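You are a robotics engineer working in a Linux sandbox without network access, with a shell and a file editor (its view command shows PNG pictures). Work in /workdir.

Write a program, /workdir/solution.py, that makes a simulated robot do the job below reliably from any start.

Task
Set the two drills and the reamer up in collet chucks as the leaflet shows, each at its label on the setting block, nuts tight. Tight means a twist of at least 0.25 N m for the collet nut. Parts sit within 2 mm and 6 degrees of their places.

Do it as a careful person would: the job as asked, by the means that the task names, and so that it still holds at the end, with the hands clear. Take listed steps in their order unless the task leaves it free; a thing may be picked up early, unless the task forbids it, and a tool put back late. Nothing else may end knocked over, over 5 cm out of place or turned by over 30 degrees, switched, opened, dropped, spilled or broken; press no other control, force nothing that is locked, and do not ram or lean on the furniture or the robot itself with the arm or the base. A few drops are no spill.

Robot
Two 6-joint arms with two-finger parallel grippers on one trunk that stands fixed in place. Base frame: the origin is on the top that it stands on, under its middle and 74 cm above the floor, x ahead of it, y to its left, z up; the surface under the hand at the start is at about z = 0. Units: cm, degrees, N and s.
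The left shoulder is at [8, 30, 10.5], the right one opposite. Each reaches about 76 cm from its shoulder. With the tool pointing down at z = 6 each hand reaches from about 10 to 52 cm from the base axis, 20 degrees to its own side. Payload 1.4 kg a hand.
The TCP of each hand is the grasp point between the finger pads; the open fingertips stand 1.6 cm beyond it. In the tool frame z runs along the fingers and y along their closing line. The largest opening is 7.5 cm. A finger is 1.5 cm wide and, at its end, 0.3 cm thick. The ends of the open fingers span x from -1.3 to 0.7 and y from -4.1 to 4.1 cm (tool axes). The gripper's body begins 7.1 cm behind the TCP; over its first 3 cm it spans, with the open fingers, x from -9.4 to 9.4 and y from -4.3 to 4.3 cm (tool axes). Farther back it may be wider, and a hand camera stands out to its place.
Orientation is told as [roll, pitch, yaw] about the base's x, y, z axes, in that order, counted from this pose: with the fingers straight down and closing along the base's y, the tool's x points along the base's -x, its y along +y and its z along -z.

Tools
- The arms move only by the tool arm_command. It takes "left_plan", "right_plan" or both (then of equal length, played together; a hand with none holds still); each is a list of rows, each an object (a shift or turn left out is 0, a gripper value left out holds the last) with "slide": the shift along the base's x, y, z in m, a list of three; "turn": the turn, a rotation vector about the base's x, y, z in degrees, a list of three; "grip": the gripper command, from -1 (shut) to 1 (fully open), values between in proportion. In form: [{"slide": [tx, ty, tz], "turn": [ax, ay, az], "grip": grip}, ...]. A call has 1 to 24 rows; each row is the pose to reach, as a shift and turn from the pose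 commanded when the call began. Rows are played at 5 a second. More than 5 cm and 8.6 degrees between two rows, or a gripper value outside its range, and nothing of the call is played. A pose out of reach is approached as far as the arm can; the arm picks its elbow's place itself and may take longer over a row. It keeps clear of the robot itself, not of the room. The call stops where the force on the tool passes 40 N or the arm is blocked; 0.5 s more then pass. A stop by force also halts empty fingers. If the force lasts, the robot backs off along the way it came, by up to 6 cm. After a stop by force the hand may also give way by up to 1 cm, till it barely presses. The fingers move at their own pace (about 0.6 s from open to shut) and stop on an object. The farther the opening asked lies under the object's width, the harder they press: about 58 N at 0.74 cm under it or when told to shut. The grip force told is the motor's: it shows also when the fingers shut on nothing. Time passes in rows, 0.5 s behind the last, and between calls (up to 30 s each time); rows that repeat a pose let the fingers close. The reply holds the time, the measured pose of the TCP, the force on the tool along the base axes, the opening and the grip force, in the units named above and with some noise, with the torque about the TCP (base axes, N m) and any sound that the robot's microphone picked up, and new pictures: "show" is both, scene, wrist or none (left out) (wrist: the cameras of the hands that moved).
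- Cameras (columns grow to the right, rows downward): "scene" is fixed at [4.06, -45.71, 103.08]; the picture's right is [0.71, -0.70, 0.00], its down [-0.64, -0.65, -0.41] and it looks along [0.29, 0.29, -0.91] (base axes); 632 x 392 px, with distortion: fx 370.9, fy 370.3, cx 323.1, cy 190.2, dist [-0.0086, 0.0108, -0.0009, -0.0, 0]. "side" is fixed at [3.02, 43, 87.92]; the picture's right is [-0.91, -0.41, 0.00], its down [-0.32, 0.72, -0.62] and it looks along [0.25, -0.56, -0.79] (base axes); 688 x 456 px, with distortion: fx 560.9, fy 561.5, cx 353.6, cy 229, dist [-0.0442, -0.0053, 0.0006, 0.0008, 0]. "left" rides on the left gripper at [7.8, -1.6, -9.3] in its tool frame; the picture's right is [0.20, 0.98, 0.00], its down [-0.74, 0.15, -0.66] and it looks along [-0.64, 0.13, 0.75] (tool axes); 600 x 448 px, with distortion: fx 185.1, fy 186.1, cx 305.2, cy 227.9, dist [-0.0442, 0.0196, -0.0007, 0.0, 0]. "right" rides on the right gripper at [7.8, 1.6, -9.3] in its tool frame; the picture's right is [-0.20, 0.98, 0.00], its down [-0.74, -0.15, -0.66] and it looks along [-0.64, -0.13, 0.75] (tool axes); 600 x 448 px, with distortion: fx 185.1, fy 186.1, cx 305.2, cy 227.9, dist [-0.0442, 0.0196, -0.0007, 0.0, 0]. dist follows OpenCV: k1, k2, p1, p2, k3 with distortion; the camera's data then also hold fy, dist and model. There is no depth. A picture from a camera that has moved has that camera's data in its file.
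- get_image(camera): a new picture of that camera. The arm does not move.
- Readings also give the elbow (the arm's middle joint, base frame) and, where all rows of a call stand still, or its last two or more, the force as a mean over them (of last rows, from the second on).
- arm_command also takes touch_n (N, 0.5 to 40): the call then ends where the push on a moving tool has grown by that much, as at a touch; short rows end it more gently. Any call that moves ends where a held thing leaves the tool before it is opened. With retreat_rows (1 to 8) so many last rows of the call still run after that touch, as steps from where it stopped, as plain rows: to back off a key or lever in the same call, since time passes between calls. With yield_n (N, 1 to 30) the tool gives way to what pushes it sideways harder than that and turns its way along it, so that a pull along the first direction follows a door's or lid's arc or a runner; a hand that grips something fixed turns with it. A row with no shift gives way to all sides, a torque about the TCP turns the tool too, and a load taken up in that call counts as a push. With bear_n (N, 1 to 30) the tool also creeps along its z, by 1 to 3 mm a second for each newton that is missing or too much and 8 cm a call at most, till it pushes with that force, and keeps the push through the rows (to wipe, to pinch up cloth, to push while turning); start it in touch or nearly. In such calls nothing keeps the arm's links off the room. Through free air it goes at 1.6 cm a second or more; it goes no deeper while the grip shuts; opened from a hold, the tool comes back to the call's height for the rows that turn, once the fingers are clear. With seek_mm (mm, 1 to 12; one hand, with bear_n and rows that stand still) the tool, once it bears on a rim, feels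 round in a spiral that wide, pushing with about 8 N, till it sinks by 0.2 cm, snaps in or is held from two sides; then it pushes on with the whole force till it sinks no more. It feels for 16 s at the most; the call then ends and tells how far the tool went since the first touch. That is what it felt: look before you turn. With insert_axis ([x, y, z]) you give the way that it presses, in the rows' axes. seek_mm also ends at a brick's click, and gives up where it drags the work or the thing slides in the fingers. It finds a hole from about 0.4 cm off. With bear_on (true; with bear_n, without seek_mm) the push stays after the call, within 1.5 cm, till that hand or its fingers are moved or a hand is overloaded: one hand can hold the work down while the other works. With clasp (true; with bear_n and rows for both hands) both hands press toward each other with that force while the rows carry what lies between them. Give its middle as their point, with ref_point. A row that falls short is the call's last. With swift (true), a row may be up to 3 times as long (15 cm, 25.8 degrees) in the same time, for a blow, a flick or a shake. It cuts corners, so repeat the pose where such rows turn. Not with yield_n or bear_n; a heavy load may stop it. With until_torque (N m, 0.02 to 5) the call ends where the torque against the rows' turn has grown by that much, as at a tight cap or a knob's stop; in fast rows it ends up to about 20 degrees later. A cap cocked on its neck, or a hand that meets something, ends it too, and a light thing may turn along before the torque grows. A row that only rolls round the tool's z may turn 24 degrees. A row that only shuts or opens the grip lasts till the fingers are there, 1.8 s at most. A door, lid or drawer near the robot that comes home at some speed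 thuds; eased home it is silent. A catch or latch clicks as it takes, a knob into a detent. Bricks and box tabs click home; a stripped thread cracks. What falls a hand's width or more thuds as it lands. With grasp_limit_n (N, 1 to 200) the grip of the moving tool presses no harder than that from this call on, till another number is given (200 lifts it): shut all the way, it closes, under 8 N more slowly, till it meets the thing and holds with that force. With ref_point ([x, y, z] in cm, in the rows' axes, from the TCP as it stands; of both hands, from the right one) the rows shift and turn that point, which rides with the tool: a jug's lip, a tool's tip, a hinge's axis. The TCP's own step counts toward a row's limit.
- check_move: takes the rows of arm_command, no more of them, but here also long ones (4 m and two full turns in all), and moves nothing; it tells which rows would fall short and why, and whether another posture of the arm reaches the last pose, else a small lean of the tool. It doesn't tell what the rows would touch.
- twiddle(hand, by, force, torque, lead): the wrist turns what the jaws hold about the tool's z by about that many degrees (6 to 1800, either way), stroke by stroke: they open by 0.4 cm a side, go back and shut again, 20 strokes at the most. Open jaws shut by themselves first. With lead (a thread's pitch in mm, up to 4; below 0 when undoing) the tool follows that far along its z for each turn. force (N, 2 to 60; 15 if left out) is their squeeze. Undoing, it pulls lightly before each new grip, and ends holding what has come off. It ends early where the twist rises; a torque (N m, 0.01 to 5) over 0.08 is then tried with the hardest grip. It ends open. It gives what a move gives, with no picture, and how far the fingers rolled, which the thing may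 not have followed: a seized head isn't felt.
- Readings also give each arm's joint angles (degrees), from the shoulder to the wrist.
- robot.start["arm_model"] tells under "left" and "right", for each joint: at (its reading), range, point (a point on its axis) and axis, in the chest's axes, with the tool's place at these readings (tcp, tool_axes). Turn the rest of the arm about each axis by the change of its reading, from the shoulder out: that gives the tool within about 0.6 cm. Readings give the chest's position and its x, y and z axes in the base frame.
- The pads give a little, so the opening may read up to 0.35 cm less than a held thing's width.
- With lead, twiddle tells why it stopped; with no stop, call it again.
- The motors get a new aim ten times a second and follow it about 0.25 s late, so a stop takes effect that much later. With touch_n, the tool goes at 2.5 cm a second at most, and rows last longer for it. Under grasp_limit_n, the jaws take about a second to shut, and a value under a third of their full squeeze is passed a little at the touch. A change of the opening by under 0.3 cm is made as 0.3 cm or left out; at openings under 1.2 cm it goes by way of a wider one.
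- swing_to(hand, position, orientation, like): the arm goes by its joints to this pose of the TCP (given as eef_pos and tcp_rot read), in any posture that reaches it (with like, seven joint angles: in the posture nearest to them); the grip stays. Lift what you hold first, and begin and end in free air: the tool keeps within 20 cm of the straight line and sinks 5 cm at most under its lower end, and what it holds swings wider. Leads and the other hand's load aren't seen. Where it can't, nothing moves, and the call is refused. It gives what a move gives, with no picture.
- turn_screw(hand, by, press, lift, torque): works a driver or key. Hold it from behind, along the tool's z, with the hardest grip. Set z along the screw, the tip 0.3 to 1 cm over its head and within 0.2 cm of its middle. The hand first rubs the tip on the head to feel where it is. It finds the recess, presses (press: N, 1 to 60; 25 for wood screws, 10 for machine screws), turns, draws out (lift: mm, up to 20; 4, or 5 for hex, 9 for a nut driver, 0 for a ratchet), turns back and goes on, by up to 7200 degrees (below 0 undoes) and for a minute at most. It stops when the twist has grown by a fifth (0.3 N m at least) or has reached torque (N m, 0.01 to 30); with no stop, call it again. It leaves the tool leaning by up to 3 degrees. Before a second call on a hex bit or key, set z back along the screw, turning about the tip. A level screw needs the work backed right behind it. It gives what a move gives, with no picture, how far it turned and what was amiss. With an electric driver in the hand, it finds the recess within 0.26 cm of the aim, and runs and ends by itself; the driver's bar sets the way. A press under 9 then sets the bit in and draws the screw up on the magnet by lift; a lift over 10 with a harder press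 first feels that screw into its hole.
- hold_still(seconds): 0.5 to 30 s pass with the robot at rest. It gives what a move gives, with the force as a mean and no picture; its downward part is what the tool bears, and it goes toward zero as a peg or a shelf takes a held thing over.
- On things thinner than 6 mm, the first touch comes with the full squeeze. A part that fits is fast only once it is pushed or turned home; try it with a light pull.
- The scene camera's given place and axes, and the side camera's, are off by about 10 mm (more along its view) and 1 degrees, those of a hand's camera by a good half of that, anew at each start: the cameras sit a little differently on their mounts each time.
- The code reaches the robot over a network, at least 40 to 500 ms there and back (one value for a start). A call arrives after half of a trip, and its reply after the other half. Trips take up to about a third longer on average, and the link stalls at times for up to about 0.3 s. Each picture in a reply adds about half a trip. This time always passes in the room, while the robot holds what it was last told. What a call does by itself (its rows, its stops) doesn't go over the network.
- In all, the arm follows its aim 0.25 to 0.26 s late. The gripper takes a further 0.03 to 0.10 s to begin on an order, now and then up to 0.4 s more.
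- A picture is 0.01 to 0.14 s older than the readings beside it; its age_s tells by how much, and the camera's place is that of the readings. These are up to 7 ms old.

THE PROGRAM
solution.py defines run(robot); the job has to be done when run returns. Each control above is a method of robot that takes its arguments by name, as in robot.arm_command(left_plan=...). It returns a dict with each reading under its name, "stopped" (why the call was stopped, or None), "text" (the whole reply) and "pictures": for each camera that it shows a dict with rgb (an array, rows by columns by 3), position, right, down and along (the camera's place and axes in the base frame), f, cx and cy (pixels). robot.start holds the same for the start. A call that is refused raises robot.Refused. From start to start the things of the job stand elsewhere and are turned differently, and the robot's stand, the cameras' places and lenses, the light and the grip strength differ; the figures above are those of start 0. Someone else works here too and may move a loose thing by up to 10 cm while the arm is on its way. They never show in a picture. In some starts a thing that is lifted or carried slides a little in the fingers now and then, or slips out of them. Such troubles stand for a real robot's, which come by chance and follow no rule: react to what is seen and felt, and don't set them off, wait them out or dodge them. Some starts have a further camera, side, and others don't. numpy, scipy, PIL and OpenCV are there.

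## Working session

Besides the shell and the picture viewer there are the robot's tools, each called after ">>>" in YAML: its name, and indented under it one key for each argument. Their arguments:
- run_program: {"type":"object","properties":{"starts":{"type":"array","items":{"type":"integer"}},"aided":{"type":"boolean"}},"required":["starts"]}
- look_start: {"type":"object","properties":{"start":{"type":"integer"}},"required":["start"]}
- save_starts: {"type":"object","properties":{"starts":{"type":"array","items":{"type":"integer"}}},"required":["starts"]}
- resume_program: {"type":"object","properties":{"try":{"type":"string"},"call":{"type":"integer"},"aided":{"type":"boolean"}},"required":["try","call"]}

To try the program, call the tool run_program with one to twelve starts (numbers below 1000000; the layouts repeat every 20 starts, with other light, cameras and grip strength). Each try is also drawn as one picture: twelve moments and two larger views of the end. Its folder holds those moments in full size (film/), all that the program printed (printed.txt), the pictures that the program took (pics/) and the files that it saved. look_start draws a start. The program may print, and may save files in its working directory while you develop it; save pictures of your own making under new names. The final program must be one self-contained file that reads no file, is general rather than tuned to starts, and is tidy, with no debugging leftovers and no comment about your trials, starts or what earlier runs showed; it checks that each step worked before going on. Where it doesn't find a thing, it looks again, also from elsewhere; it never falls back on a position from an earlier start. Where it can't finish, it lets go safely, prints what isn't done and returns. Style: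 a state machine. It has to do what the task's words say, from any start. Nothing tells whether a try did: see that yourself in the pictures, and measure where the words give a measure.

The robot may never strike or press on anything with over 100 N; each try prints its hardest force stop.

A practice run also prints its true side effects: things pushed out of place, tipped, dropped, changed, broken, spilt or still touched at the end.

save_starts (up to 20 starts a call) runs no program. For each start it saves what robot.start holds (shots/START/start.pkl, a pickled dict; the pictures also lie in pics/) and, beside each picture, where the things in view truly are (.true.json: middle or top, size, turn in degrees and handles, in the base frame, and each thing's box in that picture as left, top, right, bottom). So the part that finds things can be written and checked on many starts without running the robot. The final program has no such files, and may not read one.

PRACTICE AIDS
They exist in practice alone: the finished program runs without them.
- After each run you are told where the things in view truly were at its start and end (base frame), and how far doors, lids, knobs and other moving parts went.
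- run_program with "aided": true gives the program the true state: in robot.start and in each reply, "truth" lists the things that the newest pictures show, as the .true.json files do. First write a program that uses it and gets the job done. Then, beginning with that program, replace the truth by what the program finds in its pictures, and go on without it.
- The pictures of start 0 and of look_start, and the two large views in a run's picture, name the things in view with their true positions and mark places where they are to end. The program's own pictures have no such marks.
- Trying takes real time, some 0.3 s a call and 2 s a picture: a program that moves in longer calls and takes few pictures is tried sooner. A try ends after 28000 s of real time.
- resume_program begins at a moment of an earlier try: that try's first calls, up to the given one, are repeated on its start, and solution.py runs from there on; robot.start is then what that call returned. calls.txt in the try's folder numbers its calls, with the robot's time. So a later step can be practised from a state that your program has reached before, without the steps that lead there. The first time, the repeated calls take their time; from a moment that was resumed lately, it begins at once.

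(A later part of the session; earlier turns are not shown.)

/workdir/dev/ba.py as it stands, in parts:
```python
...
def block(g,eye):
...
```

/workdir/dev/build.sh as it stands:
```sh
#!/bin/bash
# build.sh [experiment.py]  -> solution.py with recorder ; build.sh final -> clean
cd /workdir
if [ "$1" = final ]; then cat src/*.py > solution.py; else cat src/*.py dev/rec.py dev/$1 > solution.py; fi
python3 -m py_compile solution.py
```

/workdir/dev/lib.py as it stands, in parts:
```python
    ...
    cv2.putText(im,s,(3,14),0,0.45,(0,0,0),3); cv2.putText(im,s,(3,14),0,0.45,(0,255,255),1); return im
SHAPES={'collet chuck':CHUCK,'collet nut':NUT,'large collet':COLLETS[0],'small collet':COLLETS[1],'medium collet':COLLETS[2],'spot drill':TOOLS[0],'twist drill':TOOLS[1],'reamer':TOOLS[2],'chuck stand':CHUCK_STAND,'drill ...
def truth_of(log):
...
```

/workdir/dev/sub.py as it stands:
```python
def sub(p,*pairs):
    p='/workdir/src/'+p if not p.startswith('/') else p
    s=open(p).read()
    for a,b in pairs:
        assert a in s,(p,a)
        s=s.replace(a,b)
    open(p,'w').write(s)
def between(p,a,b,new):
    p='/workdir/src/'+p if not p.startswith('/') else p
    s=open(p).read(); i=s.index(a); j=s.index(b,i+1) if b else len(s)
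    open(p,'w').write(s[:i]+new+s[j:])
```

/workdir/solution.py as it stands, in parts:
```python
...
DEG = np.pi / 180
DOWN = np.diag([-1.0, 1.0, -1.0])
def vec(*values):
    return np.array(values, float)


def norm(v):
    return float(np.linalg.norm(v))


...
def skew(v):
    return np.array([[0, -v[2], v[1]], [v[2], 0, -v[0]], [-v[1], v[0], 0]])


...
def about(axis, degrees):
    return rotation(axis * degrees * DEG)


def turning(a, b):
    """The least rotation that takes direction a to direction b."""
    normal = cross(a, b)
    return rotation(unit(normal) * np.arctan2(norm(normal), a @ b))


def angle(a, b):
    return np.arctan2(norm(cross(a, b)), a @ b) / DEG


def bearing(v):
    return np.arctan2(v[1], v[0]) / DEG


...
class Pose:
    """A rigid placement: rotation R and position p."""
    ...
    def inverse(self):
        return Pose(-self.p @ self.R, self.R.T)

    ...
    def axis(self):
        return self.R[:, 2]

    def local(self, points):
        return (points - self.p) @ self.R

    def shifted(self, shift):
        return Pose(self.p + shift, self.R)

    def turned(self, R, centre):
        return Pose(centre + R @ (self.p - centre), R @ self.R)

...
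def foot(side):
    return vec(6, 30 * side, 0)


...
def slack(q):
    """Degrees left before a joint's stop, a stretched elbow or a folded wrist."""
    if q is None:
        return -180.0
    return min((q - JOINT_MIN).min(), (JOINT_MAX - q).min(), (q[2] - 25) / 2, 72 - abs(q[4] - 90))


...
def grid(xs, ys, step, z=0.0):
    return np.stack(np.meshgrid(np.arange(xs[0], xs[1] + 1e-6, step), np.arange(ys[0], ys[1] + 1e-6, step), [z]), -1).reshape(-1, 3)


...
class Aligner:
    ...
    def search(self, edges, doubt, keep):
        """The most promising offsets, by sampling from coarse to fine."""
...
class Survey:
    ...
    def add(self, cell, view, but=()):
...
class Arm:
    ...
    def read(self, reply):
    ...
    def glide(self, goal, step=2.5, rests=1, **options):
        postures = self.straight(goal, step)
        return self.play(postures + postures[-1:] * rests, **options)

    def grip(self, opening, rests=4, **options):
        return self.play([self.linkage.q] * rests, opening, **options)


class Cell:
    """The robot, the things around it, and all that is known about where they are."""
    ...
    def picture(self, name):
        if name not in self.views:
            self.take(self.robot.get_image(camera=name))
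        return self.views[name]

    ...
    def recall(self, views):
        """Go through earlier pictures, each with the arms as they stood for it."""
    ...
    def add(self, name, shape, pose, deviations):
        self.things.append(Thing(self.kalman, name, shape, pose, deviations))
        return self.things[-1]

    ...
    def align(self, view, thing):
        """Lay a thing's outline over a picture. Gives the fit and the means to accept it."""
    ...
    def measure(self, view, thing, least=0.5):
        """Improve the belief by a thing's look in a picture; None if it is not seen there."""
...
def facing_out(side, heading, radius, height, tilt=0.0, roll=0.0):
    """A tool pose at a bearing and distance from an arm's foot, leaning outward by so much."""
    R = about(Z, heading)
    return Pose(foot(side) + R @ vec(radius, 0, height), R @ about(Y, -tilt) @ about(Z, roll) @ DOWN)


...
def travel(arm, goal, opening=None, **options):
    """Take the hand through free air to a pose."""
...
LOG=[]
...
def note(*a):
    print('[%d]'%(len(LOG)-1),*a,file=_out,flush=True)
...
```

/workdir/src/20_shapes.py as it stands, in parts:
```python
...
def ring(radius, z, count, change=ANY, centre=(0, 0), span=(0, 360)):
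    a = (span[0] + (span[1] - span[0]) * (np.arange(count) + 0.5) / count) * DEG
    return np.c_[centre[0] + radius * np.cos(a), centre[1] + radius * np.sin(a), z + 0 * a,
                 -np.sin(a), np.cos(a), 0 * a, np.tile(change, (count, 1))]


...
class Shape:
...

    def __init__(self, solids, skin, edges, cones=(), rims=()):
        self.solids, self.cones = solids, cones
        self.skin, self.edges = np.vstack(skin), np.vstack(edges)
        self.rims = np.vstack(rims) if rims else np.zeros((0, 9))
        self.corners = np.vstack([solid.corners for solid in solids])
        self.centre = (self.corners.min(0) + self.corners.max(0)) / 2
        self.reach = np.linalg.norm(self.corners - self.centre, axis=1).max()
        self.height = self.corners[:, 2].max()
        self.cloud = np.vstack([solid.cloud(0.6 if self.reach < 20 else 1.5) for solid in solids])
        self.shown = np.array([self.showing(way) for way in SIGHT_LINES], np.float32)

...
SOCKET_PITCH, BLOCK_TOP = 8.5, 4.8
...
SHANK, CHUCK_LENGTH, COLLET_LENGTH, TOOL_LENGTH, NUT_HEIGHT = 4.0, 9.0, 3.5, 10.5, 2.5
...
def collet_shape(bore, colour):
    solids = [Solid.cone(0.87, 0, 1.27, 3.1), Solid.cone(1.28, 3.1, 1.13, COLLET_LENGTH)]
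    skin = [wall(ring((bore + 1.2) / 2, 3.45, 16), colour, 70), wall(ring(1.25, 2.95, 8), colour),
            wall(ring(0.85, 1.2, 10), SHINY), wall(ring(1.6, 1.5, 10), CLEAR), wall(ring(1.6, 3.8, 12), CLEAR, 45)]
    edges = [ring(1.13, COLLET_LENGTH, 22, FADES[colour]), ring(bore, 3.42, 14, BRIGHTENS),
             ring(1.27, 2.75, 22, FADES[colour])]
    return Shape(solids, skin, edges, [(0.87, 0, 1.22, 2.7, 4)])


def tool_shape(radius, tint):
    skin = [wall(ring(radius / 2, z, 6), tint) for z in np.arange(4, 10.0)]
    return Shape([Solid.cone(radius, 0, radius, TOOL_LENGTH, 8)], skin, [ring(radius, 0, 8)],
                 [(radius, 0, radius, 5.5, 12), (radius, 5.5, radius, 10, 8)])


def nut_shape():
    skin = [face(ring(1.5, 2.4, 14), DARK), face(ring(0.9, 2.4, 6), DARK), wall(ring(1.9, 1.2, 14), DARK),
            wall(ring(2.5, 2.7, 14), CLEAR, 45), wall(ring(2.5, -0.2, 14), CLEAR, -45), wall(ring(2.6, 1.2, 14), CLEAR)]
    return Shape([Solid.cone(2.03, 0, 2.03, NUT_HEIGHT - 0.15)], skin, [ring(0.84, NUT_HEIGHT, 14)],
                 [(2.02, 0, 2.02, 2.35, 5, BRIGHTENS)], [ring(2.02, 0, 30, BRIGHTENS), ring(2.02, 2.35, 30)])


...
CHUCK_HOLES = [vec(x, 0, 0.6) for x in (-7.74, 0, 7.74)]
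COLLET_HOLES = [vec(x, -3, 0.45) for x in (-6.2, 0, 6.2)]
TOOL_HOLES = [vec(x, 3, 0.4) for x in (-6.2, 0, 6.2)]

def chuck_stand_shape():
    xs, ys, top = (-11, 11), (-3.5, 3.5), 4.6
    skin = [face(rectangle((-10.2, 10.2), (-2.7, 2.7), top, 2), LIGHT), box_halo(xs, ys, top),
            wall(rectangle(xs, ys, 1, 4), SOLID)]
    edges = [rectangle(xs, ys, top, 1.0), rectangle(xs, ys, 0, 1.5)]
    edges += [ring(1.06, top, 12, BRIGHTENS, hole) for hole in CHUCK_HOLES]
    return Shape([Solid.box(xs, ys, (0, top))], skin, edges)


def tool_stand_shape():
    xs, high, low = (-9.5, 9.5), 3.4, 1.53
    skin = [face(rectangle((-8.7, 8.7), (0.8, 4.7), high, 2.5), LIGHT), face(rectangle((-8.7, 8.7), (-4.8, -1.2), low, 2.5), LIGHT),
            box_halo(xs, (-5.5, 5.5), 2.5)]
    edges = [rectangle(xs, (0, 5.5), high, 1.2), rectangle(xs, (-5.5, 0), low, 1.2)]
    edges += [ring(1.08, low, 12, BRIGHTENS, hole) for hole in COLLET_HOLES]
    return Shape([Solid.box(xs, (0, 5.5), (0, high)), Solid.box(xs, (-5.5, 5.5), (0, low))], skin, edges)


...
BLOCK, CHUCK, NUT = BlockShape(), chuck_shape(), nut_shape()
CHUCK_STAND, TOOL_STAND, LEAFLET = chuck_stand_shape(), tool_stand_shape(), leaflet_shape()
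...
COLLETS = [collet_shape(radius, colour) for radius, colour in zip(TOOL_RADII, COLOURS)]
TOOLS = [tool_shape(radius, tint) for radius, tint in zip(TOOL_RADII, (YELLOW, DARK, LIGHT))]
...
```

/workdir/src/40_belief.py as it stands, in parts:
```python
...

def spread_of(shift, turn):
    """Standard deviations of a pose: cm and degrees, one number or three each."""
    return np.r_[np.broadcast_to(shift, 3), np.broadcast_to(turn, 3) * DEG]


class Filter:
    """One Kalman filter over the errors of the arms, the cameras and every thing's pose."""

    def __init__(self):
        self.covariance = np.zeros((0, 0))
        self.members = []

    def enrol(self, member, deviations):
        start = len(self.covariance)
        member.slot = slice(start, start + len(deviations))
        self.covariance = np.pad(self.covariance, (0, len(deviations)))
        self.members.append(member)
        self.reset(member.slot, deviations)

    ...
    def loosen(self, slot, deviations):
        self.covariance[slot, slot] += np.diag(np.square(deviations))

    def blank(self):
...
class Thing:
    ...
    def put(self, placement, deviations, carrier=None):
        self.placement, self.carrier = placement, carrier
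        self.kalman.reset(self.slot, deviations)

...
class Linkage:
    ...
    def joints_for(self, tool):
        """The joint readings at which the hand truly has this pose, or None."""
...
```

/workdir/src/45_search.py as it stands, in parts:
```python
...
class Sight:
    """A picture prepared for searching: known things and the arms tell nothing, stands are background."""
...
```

```bash
cd /workdir
python3 - <<'E'
exec(open('/workdir/dev/sub.py').read())
between('40_belief.py',"def spread_of","class Filter",'''def spread_of(shift, turn):
    """Standard deviations of a pose: cm and degrees, one number or three each."""
    return np.r_[np.broadcast_to(shift, 3), np.broadcast_to(turn, 3) * DEG]


def doubt(shape, R, shift, turn, spin=0.0):
    """The spread of a shape's pose: along and about its carrier's axes, and about its own axis."""
    turns = np.c_[R.T * turn, Z * spin] * DEG
    turns[2] *= not shape.round
    return np.block([[R.T * shift, skew(shape.centre) @ turns], [np.zeros((3, 3)), turns]])


''')
sub('40_belief.py',("""        self.covariance[slot, slot] += np.diag(np.square(deviations))
""","""        deviations = np.diag(deviations) if np.ndim(deviations) == 1 else deviations
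        self.covariance[slot, slot] += deviations @ deviations.T
"""),("""        member.slot = slice(start, start + len(deviations))
""","""        member.slot = slice(start, start + len(deviations))
"""))
sub('20_shapes.py',("def __init__(self, solids, skin, edges, cones=(), rims=()):\n        self.solids, self.cones = solids, cones","def __init__(self, solids, skin, edges, cones=(), rims=(), round=False):\n        self.solids, self.cones, self.round = solids, cones, round"),
("[(0.87, 0, 1.22, 2.7, 4)])","[(0.87, 0, 1.22, 2.7, 4)], round=True)"),("(radius, 5.5, radius, 10, 8)])","(radius, 5.5, radius, 10, 8)], round=True)"),("ring(2.02, 2.35, 30)])","ring(2.02, 2.35, 30)], round=True)"))
E
cat > src/70_chart.py <<'E'
# ---------------------------------------------------------------- finding out where things are

BENCH = grid((4, 68), (-70, 50), 0.6)
WIDE_BENCH = grid((14, 74), (-68, 40), 1.2)
LOOKOUTS = {'right': (-55, -5, 40), 'left': (10, -30, -65)}


def park(arm):
    travel(arm, facing_out(arm.side, arm.side * 70, 19, 19, 8), 7.5)


class Chart:
    """The block, the stands and the parts: finds them, and keeps track of them."""

    def __init__(self, cell):
        self.cell = cell
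        self.block = self.leaflet = self.tool_stand = self.chuck_stand = None
        self.chucks, self.nuts, self.collets, self.tools = [], [], [None] * 3, [None] * 3

    @property
    def landmarks(self):
        return [thing for thing in (self.block, self.chuck_stand, self.tool_stand) if thing]

    def bearings(self, view):
        """Correct the camera's place by the fingers and by the large things in its picture."""
        for arm in self.cell.arms:
            if view.camera is arm.camera:
                self.cell.measure(view, arm.hand, 0.55)
        for thing in sorted(self.landmarks, key=lambda thing: norm(thing.centre - view.camera.pose.p)):
            self.cell.measure(view, thing, 0.55)
        return view

    def look(self, arm):
        return self.bearings(self.cell.picture(arm.name))

    def sights(self, views, but=()):
        return [Sight(self.cell, self.bearings(view), but) for view in self.cell.recall(views)]

    def find_fixed(self, views):
        cell = self.cell
        if not self.block:
            found = [(*best, view) for view in cell.recall(views) for best in search([Sight(cell, view)], BLOCK, BENCH)]
            score, pose, view = max(found, key=lambda item: item[0], default=(0, None, None))
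            if score < 0.45:
                return
            self.block = cell.add('block', BLOCK, pose, spread_of((1.5, 1.5, 0.02), (0.02, 0.02, 3)))
            views.insert(0, views.pop(views.index(view)))
        for name, shape in (('leaflet', LEAFLET), ('tool_stand', TOOL_STAND), ('chuck_stand', CHUCK_STAND)):
            if not getattr(self, name):
                for score, pose in search(self.sights(views), shape, WIDE_BENCH):
                    if score > 0.5:
                        setattr(self, name, cell.add(name, shape, pose, spread_of((0.8, 0.8, 0.02), (0.02, 0.02, 3))))

    def holes(self, shape):
        """Where a part of this shape may stand in a stand."""
        stand, holes = (self.chuck_stand, CHUCK_HOLES) if shape is CHUCK else (self.tool_stand, COLLET_HOLES)
        return [stand.pose @ hole for hole in holes] if stand and shape is not NUT else []

    def resting(self, shape, pose):
        """A found pose put down on the bench or into a hole, and how far it is in doubt."""
        if pose.axis[2] < 0.7:
            return pose, doubt(shape, pose.R, (0.5, 0.5, 0.15), (5, 5, 10), 12)
        foot_place = next((hole for hole in self.holes(shape) if norm((hole - pose.p)[:2]) < 1.6), pose.p * (1, 1, 0))
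        tilt = 1.5 if shape is CHUCK else 0.2
        return Pose(foot_place, pose.R), doubt(shape, pose.R, (0.5, 0.5, 0.03), (tilt, tilt, 12))

    def add_part(self, name, shape, pose):
        part = self.cell.add(name, shape, *self.resting(shape, pose))
        part.sure = False
        return part

    def find_parts(self, views):
        if self.tool_stand and not self.tools[0]:
            for k, hole in enumerate((2, 0, 1)):
                pose = self.tool_stand.pose @ Pose(TOOL_HOLES[hole])
                self.tools[k] = self.cell.add(TOOL_NAMES[k], TOOLS[k], pose, doubt(TOOLS[k], pose.R, (0.3, 0.3, 0.03), 0.5))
        for name, shape, parts in (('chuck', CHUCK, self.chucks), ('nut', NUT, self.nuts)):
            if len(parts) < 3:
                found = search(self.sights(views), shape, BENCH, 3 - len(parts))
                parts += [self.add_part(name, shape, pose) for score, pose in found if score > 0.5]
        sights = self.sights(views)
        for k, shape in enumerate(COLLETS):
            for score, pose in search(sights, shape, BENCH) if not self.collets[k] else ():
                if score > 0.38:
                    self.collets[k] = self.add_part(COLLET_NAMES[k], shape, pose)

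    def explore(self):
        cell = self.cell
        views = [self.look(arm) for arm in cell.arms]
        for arm in (cell.right, cell.left):
            for heading in LOOKOUTS[arm.name]:
                travel(arm, facing_out(arm.side, heading, 24, 21, 12), 7.5 if heading == LOOKOUTS[arm.name][0] else 0, show='wrist')
                views.append(self.look(arm))
            park(arm)
        views.append(cell.picture('scene'))
        self.find_fixed(views)
        self.find_parts(views)

    def recognise(self, view, part):
        """Fit a part to a close picture, trying each way in which a chuck's flats may be turned."""
        if part.shape is CHUCK and not part.sure:
            options = [self.resting(CHUCK, part.pose @ Pose(R=about(Z, spin))) for spin in range(0, 180, 26)]
            merits = []
            for option in options:
                part.put(*option)
                fit = self.cell.align(view, part)[0]
                merits.append(fit.merit if fit else 0)
            part.put(*options[int(np.argmax(merits))])
        fit = self.cell.measure(view, part, 0.4)
        part.sure = bool(fit)
        return fit

    def socket(self, k):
        """The pose of a chuck seated in the block."""
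        return self.block.pose @ Pose(((k - 1) * SOCKET_PITCH, 0, BLOCK_TOP - SHANK))


TOOL_NAMES = ('spot drill', 'twist drill', 'reamer')
COLLET_NAMES = ('large collet', 'small collet', 'medium collet')


E
cat > dev/e4.py <<'E'
def grasp_pose(az,pitch,h):
    return Pose((0,0,h),about(Z,az)@about(Y,-pitch)@DOWN)
def st(arm,tag=''):
    o=LOG[-1][2]; note(tag,'p',arm.pose.p,'rd',arm.reading.p,'w',arm.width,'gf',o.get(arm.name+'_grip_force'),'F',arm.force,'T',arm.torque,'stop',o.get('stopped'))
def truth(name,near):
    T=[t for n,k,o in LOG if o.get('truth') for t in [o['truth']]][-1]
    ts=[t for t in T if t['name']==name]
    if ts: t=min(ts,key=lambda t:norm(near-t['centre'])); return t['centre'],t['yaw'],t['tilt']
def desc(part):
    return part.name,part.centre,'yaw %.1f tilt %.1f'%(bearing(part.pose.R[:,0]),angle(part.pose.axis,Z)),truth('collet '+part.name if part.name in('chuck','nut') else part.name,part.centre)
def pick(ch,arm,part,pitch,h,width,az=None):
    cell=ch.cell
    az=bearing(part.centre-foot(arm.side)) if az is None else az
    G=lambda:Pose(part.pose.p,turning(Z,part.pose.axis))@grasp_pose(az,pitch,h)
    back=lambda d:G().shifted(-G().axis*d)
    travel(arm,back(5),min(7.5,width+2.4),show='wrist')
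    f=ch.recognise(ch.look(arm),part); note('pre',f and f.support,*desc(part))
    arm.glide(back(2.5),show='wrist'); f=ch.recognise(ch.look(arm),part); note('pre2',f and f.support,*desc(part),'err',arm.pose.p-back(2.5).p)
    arm.glide(G(),1.0,show='wrist'); f=ch.recognise(ch.look(arm),part); note('at',f and f.support,*desc(part),'err',G().local(arm.pose.p)); st(arm)
    arm.grip(0); st(arm,'closed')
    rel=arm.pose.inverse@part.pose
    c=rel@vec(0,0,h); rel=rel.shifted(-c[1]*Y)
    part.put(rel,doubt(part.shape,rel.R,(.2,.1,.2),(1.5,3,3)),arm.linkage); arm.held=part
def inhand(ch,arm,tag=''):
    part=arm.held; f=ch.cell.measure(ch.look(arm),part,.35)
    note('inhand',tag,f and round(f.support,2),part.placement.p,part.placement.axis,*desc(part))
def main(r):
    cell=Cell(r); ch=Chart(cell); ch.explore()
    for t in cell.things[1:]: note(*desc(t))
    arm=cell.right
    part=min(ch.chucks,key=lambda c:norm(c.centre-foot(-1)))
    pick(ch,arm,part,20,7.4,3.2)
    arm.glide(arm.pose.shifted(Z*7),rests=3,show='wrist'); st(arm,'lifted'); inhand(ch,arm)
    k=1
    goals=[ch.socket(k)@Pose(R=about(Z,a)) for a in(0,180)]
    i=int(np.argmax([slack(arm.linkage.joints_for(g.shifted(Z*4.6)@part.placement.inverse)) for g in goals]))
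    H=lambda dz:(ch.socket(k)@Pose((0,0,dz),about(Z,180*i)))@part.placement.inverse
    travel(arm,H(6.5),show='wrist'); inhand(ch,arm); st(arm)
    for _ in range(4):
        arm.glide(H(4.4),1.0,rests=2,show='wrist'); inhand(ch,arm); st(arm); note('tip err',ch.socket(k).local(part.pose.p))
    for dz in(3.8,3.2,2.2,1.2,.5,0,-.3):
        arm.glide(H(dz),.3,rests=3,show='wrist'); st(arm,dz); inhand(ch,arm); note('tip',ch.socket(k).local(part.pose.p))
    arm.grip(5.5); st(arm,'open')
    part.put(ch.socket(k),spread_of(.1,(1,1,3))); arm.held=None
    arm.glide(arm.pose.shifted(-arm.pose.axis*4),show='wrist'); f=cell.measure(ch.look(arm),part,.3); note(f and f.support,*desc(part),ch.socket(k).p)
E
dev/build.sh e4.py
```

```text
(no output)
```

>>> run_program:
  starts: [11]
  aided: true

```text
start 11: the program ran to its end; ended at 78 s after 28 calls; force stops 0; side effects: none; picture: runs/007_start11/film.png
truly, at the start (base frame, cm): collet chuck middle [42.5, 20.5, 5.1], turned -86.0 degrees; large collet middle [20.2, -52.2, 1.8], turned -2.0 degrees; spot drill middle [42.2, -47.9, 5.7], turned -75.0 degrees; collet chuck middle [26.0, 5.5, 4.5], turned 25.0 degrees; small collet middle [21.3, -56.6, 1.8], turned -89.0 degrees; twist drill middle [38.9, -36.0, 5.7], turned -75.0 degrees; collet chuck middle [41.8, -11.4, 4.5], turned 145.0 degrees; medium collet middle [18.0, -41.4, 1.8], turned 116.0 degrees; reamer middle [40.5, -41.9, 5.7], turned -75.0 degrees; collet nut middle [29.9, 14.4, 1.3], turned 66.0 degrees; collet nut middle [12.6, 2.1, 1.3], turned 8.0 degrees; collet nut middle [21.3, -12.0, 1.3], turned 91.0 degrees; drill stand middle [37.7, -42.7, 1.7], turned -75.0 degrees; chuck stand middle [43.1, 12.8, 2.3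], turned -86.0 degrees; safety goggles middle [64.0, 35.0, 3.7], turned -70.0 degrees; leaflet middle [63.2, -17.5, 13.3], turned -84.0 degrees
truly, at the end (base frame, cm): collet chuck middle [42.5, 20.5, 5.1], turned -86.0 degrees; large collet middle [20.2, -52.2, 1.8], turned -2.0 degrees; spot drill middle [42.2, -47.9, 5.7], turned -75.0 degrees; collet chuck middle [26.0, 5.5, 4.5], turned 25.0 degrees; small collet middle [21.3, -56.6, 1.8], turned -89.0 degrees; twist drill middle [38.9, -36.0, 5.7], turned -75.0 degrees; collet chuck middle [40.0, -14.9, 2.1], turned 150.0 degrees; medium collet middle [18.0, -41.4, 1.8], turned 116.0 degrees; reamer middle [40.5, -41.9, 5.7], turned -75.0 degrees; collet nut middle [29.9, 14.4, 1.3], turned 66.0 degrees; collet nut middle [12.6, 2.1, 1.3], turned 8.0 degrees; collet nut middle [21.3, -12.0, 1.3], turned 91.0 degrees; drill stand middle [37.7, -42.7, 1.7], turned -75.0 degrees; leaflet middle [63.2, -17.5, 13.3], turned -84.0 degrees; chuck stand middle [43.1, 12.8, 2.3], turned -86.0 degrees
```

```bash
cd /workdir && cat runs/$(ls runs | tail -1)/notes.txt | cut -c1-230
```

```text
[9] block [ 29.7  -18.1    2.83] yaw -90.3 tilt 0.0 None
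[9] leaflet [ 63.11 -19.14  13.25] yaw -84.9 tilt 0.0 None
[9] tool_stand [ 37.04 -42.87   1.7 ] yaw -75.0 tilt 0.0 None
[9] chuck_stand [42.8  12.6   2.27] yaw 94.1 tilt 0.0 None
[9] spot drill [ 41.48 -48.14   5.65] yaw -75.2 tilt 0.0 ([42.2, -47.9, 5.7], -75.0, 0)
[9] twist drill [ 38.31 -36.16   5.65] yaw -75.2 tilt 0.0 ([38.9, -36.0, 5.7], -75.0, 0)
[9] reamer [ 39.9  -42.15   5.65] yaw -75.2 tilt 0.0 ([40.5, -41.9, 5.7], -75.0, 0)
[9] chuck [25.6   5.45  4.5 ] yaw 120.0 tilt 0.0 ([26.0, 5.5, 4.5], 25.0, 0)
[9] chuck [ 41.2 -11.8   4.5] yaw 60.0 tilt 0.0 ([41.8, -11.4, 4.5], 145.0, 0)
[9] chuck [42.25 20.29  5.08] yaw 18.0 tilt 0.0 ([42.5, 20.5, 5.1], -86.0, 0)
[9] nut [29.5  14.15  1.18] yaw 0.0 tilt 0.0 ([29.9, 14.4, 1.3], 66.0, 0)
[9] nut [ 20.95 -11.95   1.18] yaw 0.0 tilt 0.0 ([21.3, -12.0, 1.3], 91.0, 0)
[9] nut [12.25  1.7   1.18] yaw 0.0 tilt 0.0 ([12.6, 2.1, 1.3], 8.0, 0)
[9] large collet [ 19.45 -52.3    1.75] yaw 0.0 tilt 0.0 ([20.2, -52.2, 1.8], -2.0, 0)
[9] small collet [ 20.8  -56.8    1.75] yaw 0.0 tilt 0.0 ([21.3, -56.6, 1.8], -89.0, 0)
[9] medium collet [ 17.5  -41.5    1.75] yaw 0.0 tilt 0.0 ([18.0, -41.4, 1.8], 116.0, 0)
[10] pre 0.5753677842201859 chuck [ 41.39 -11.58   4.48] yaw 144.3 tilt 0.3 ([41.8, -11.4, 4.5], 145.0, 0)
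[11] pre2 0.5733319299713281 chuck [ 41.45 -11.48   4.47] yaw 144.2 tilt 0.3 ([41.8, -11.4, 4.5], 145.0, 0) err [ 0.09 -0.04  0.03]
[12] at 0.6626585076063638 chuck [ 41.55 -11.41   4.43] yaw 144.3 tilt 0.3 ([41.8, -11.4, 4.5], 145.0, 0) err [-0.07 -0.06  0.1 ]
[12]  p [ 41.66 -11.44   7.26] rd [ 41.96 -10.87   7.56] w 5.61 gf 0.1 F [0.3 0.1 0.2] T [-0.01  0.04  0.02] stop None
[13] closed p [ 41.72 -11.38   7.09] rd [ 42.04 -10.83   7.39] w 0.0 gf 41.8 F [0.93 0.35 0.23] T [ 0.02  0.   -0.01] stop None
[14] lifted p [ 41.59 -11.4   14.15] rd [ 41.84 -11.    14.42] w 0.0 gf 41.9 F [-1.42 -0.66 -0.54] T [-0.01  0.   -0.01] stop None
[14] inhand  None [ 2.68 -0.01  6.64] [-0.35  0.   -0.94] chuck [ 41.41 -11.52  11.51] yaw 144.4 tilt 0.2 ([40.0, -14.9, 2.1], 150.0, 90)
[15] inhand  None [ 2.68 -0.01  6.64] [-0.35  0.   -0.94] chuck [ 30.73 -17.95  11.84] yaw 89.8 tilt 0.3 ([40.0, -14.9, 2.1], 150.0, 90)
[15]  p [ 30.91 -18.03  14.5 ] rd [ 31.38 -17.72  14.66] w 0.0 gf 41.4 F [ 1.6  1.1 -0.1] T [ 0.03 -0.06  0.05] stop None
[16] inhand  None [ 2.68 -0.01  6.64] [-0.35  0.   -0.94] chuck [ 30.49 -18.05   9.77] yaw 89.8 tilt 0.5 ([40.0, -14.9, 2.1], 150.0, 90)
[16]  p [ 30.67 -18.13  12.43] rd [ 31.15 -17.78  12.58] w 0.0 gf 42.2 F [0.72 0.62 0.32] T [-0.04  0.01 -0.01] stop None
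[16] tip err [ 0.01 -0.12  4.43]
[17] inhand  None [ 2.68 -0.01  6.64] [-0.35  0.   -0.94] chuck [ 30.54 -18.04   9.76] yaw 89.4 tilt 0.1 ([40.0, -14.9, 2.1], 150.0, 90)
[17]  p [ 30.7  -18.13  12.42] rd [ 31.2  -17.78  12.56] w 0.0 gf 42.1 F [ 0.01 -0.35 -0.08] T [0.02 0.01 0.02] stop None
[17] tip err [-0.01 -0.01  4.42]
[18] inhand  None [ 2.68 -0.01  6.64] [-0.35  0.   -0.94] chuck [ 30.57 -17.96   9.61] yaw 89.9 tilt 0.5 ([40.0, -14.9, 2.1], 150.0, 90)
[18]  p [ 30.72 -18.06  12.27] rd [ 31.26 -17.79  12.42] w 0.0 gf 41.9 F [1.04 0.76 0.63] T [-0.03  0.    0.01] stop None
[18] tip err [-0.11  0.04  4.27]
[19] inhand  None [ 2.68 -0.01  6.64] [-0.35  0.   -0.94] chuck [ 30.55 -18.12   9.76] yaw 89.8 tilt 0.4 ([40.0, -14.9, 2.1], 150.0, 90)
[19]  p [ 30.7  -18.19  12.42] rd [ 31.22 -17.86  12.57] w 0.0 gf 42.2 F [-0.35 -0.67 -0.85] T [0.07 0.04 0.  ] stop None
[19] tip err [0.1  0.04 4.42]
[20] 3.8 p [ 30.71 -18.13  11.93] rd [ 31.26 -17.79  12.07] w 0.0 gf 42.0 F [-0.11 -0.24  0.47] T [0.01 0.05 0.  ] stop None
[20] inhand  None [ 2.68 -0.01  6.64] [-0.35  0.   -0.94] chuck [ 30.54 -18.01   9.3 ] yaw 89.5 tilt 0.1 ([40.0, -14.9, 2.1], 150.0, 90)
[20] tip [-0.02  0.01  3.96]
[21] 3.2 p [ 30.7  -18.19  11.24] rd [ 31.28 -17.86  11.35] w 0.0 gf 41.6 F [0.24 0.26 0.09] T [-0.04 -0.04 -0.02] stop None
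[21] inhand  None [ 2.68 -0.01  6.64] [-0.35  0.   -0.94] chuck [ 30.54 -18.03   8.56] yaw 89.9 tilt 0.1 ([40.0, -14.9, 2.1], 150.0, 90)
[21] tip [0.01 0.02 3.22]
[22] 2.2 p [ 30.71 -18.07  10.07] rd [ 31.31 -17.77  10.19] w 0.0 gf 42.1 F [-0.67 -0.17 -0.46] T [-0.04  0.01  0.01] stop None
[22] inhand  None [ 2.68 -0.01  6.64] [-0.35  0.   -0.94] chuck [ 30.54 -17.96   7.39] yaw 89.7 tilt 0.3 ([40.0, -14.9, 2.1], 150.0, 90)
[22] tip [-0.08  0.01  2.06]
[23] 1.2 p [ 30.65 -18.21   9.25] rd [ 31.26 -17.9    9.39] w 0.0 gf 41.5 F [0.55 0.47 0.49] T [ 0.01 -0.03 -0.03] stop None
[23] inhand  None [ 2.68 -0.01  6.64] [-0.35  0.   -0.94] chuck [ 30.49 -18.06   6.6 ] yaw 89.6 tilt 0.3 ([40.0, -14.9, 2.1], 150.0, 90)
[23] tip [ 0.   -0.02  1.27]
[24] 0.5 p [ 30.67 -18.1    8.51] rd [ 31.3  -17.8    8.63] w 0.0 gf 41.9 F [-0.2  -0.22  0.52] T [ 0.04 -0.01 -0.01] stop None
[24] inhand  None [ 2.68 -0.01  6.64] [-0.35  0.   -0.94] chuck [ 30.54 -18.03   5.86] yaw 89.6 tilt 0.2 ([40.0, -14.9, 2.1], 150.0, 90)
[24] tip [-0.    0.02  0.53]
[25] 0 p [ 30.5 -18.2   7.9] rd [ 31.11 -17.86   8.01] w 0.0 gf 42.2 F [0.97 0.66 0.35] T [ 0.    0.04 -0.01] stop None
[25] inhand  None [ 2.68 -0.01  6.64] [-0.35  0.   -0.94] chuck [ 30.41 -18.11   5.21] yaw 89.6 tilt 0.4 ([40.0, -14.9, 2.1], 150.0, 90)
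[25] tip [ 0.07 -0.07 -0.12]
[26] -0.3 p [ 30.68 -18.1    7.72] rd [ 31.25 -17.75   7.85] w 0.0 gf 41.7 F [ 0.15 -0.27  0.  ] T [ 0.01 -0.03  0.03] stop None
[26] inhand  None [ 2.68 -0.01  6.64] [-0.35  0.   -0.94] chuck [ 30.53 -18.02   5.06] yaw 89.9 tilt 0.2 ([40.0, -14.9, 2.1], 150.0, 90)
[26] tip [ 0.01  0.02 -0.28]
[27] open p [ 30.72 -18.07   7.7 ] rd [ 31.29 -17.72   7.83] w 5.54 gf 0.1 F [-0.08  0.09  0.35] T [0.   0.05 0.  ] stop None
[28] None chuck [ 30.51 -18.03   5.33] yaw -90.3 tilt 0.0 ([40.0, -14.9, 2.1], 150.0, 90) [ 30.51 -18.02   0.83]
```

```bash
cd /workdir; wc -l src/*.py dev/*.py
```

```text
   215 src/10_geometry.py
   279 src/20_shapes.py
   192 src/30_vision.py
   134 src/40_belief.py
   134 src/45_search.py
   184 src/50_cell.py
   104 src/60_paths.py
   121 src/70_chart.py
    25 dev/a1.py
    19 dev/a2.py
    36 dev/a3.py
    27 dev/a4.py
   150 dev/ba.py
    14 dev/c1.py
    15 dev/c2.py
    13 dev/e1.py
    26 dev/e2.py
     7 dev/e3.py
    45 dev/e4.py
    29 dev/f1.py
    35 dev/f2.py
    38 dev/f3.py
    32 dev/f4.py
    64 dev/g1.py
    49 dev/harness.py
    48 dev/kin.py
    45 dev/lib.py
    25 dev/mos.py
    24 dev/rec.py
    11 dev/sub.py
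    20 dev/t1.py
    17 dev/t2.py
    37 dev/t3.py
    21 dev/t4.py
    10 dev/t5.py
    47 dev/t6.py
    21 dev/t7.py
    25 dev/vis0.py
  2338 total
```

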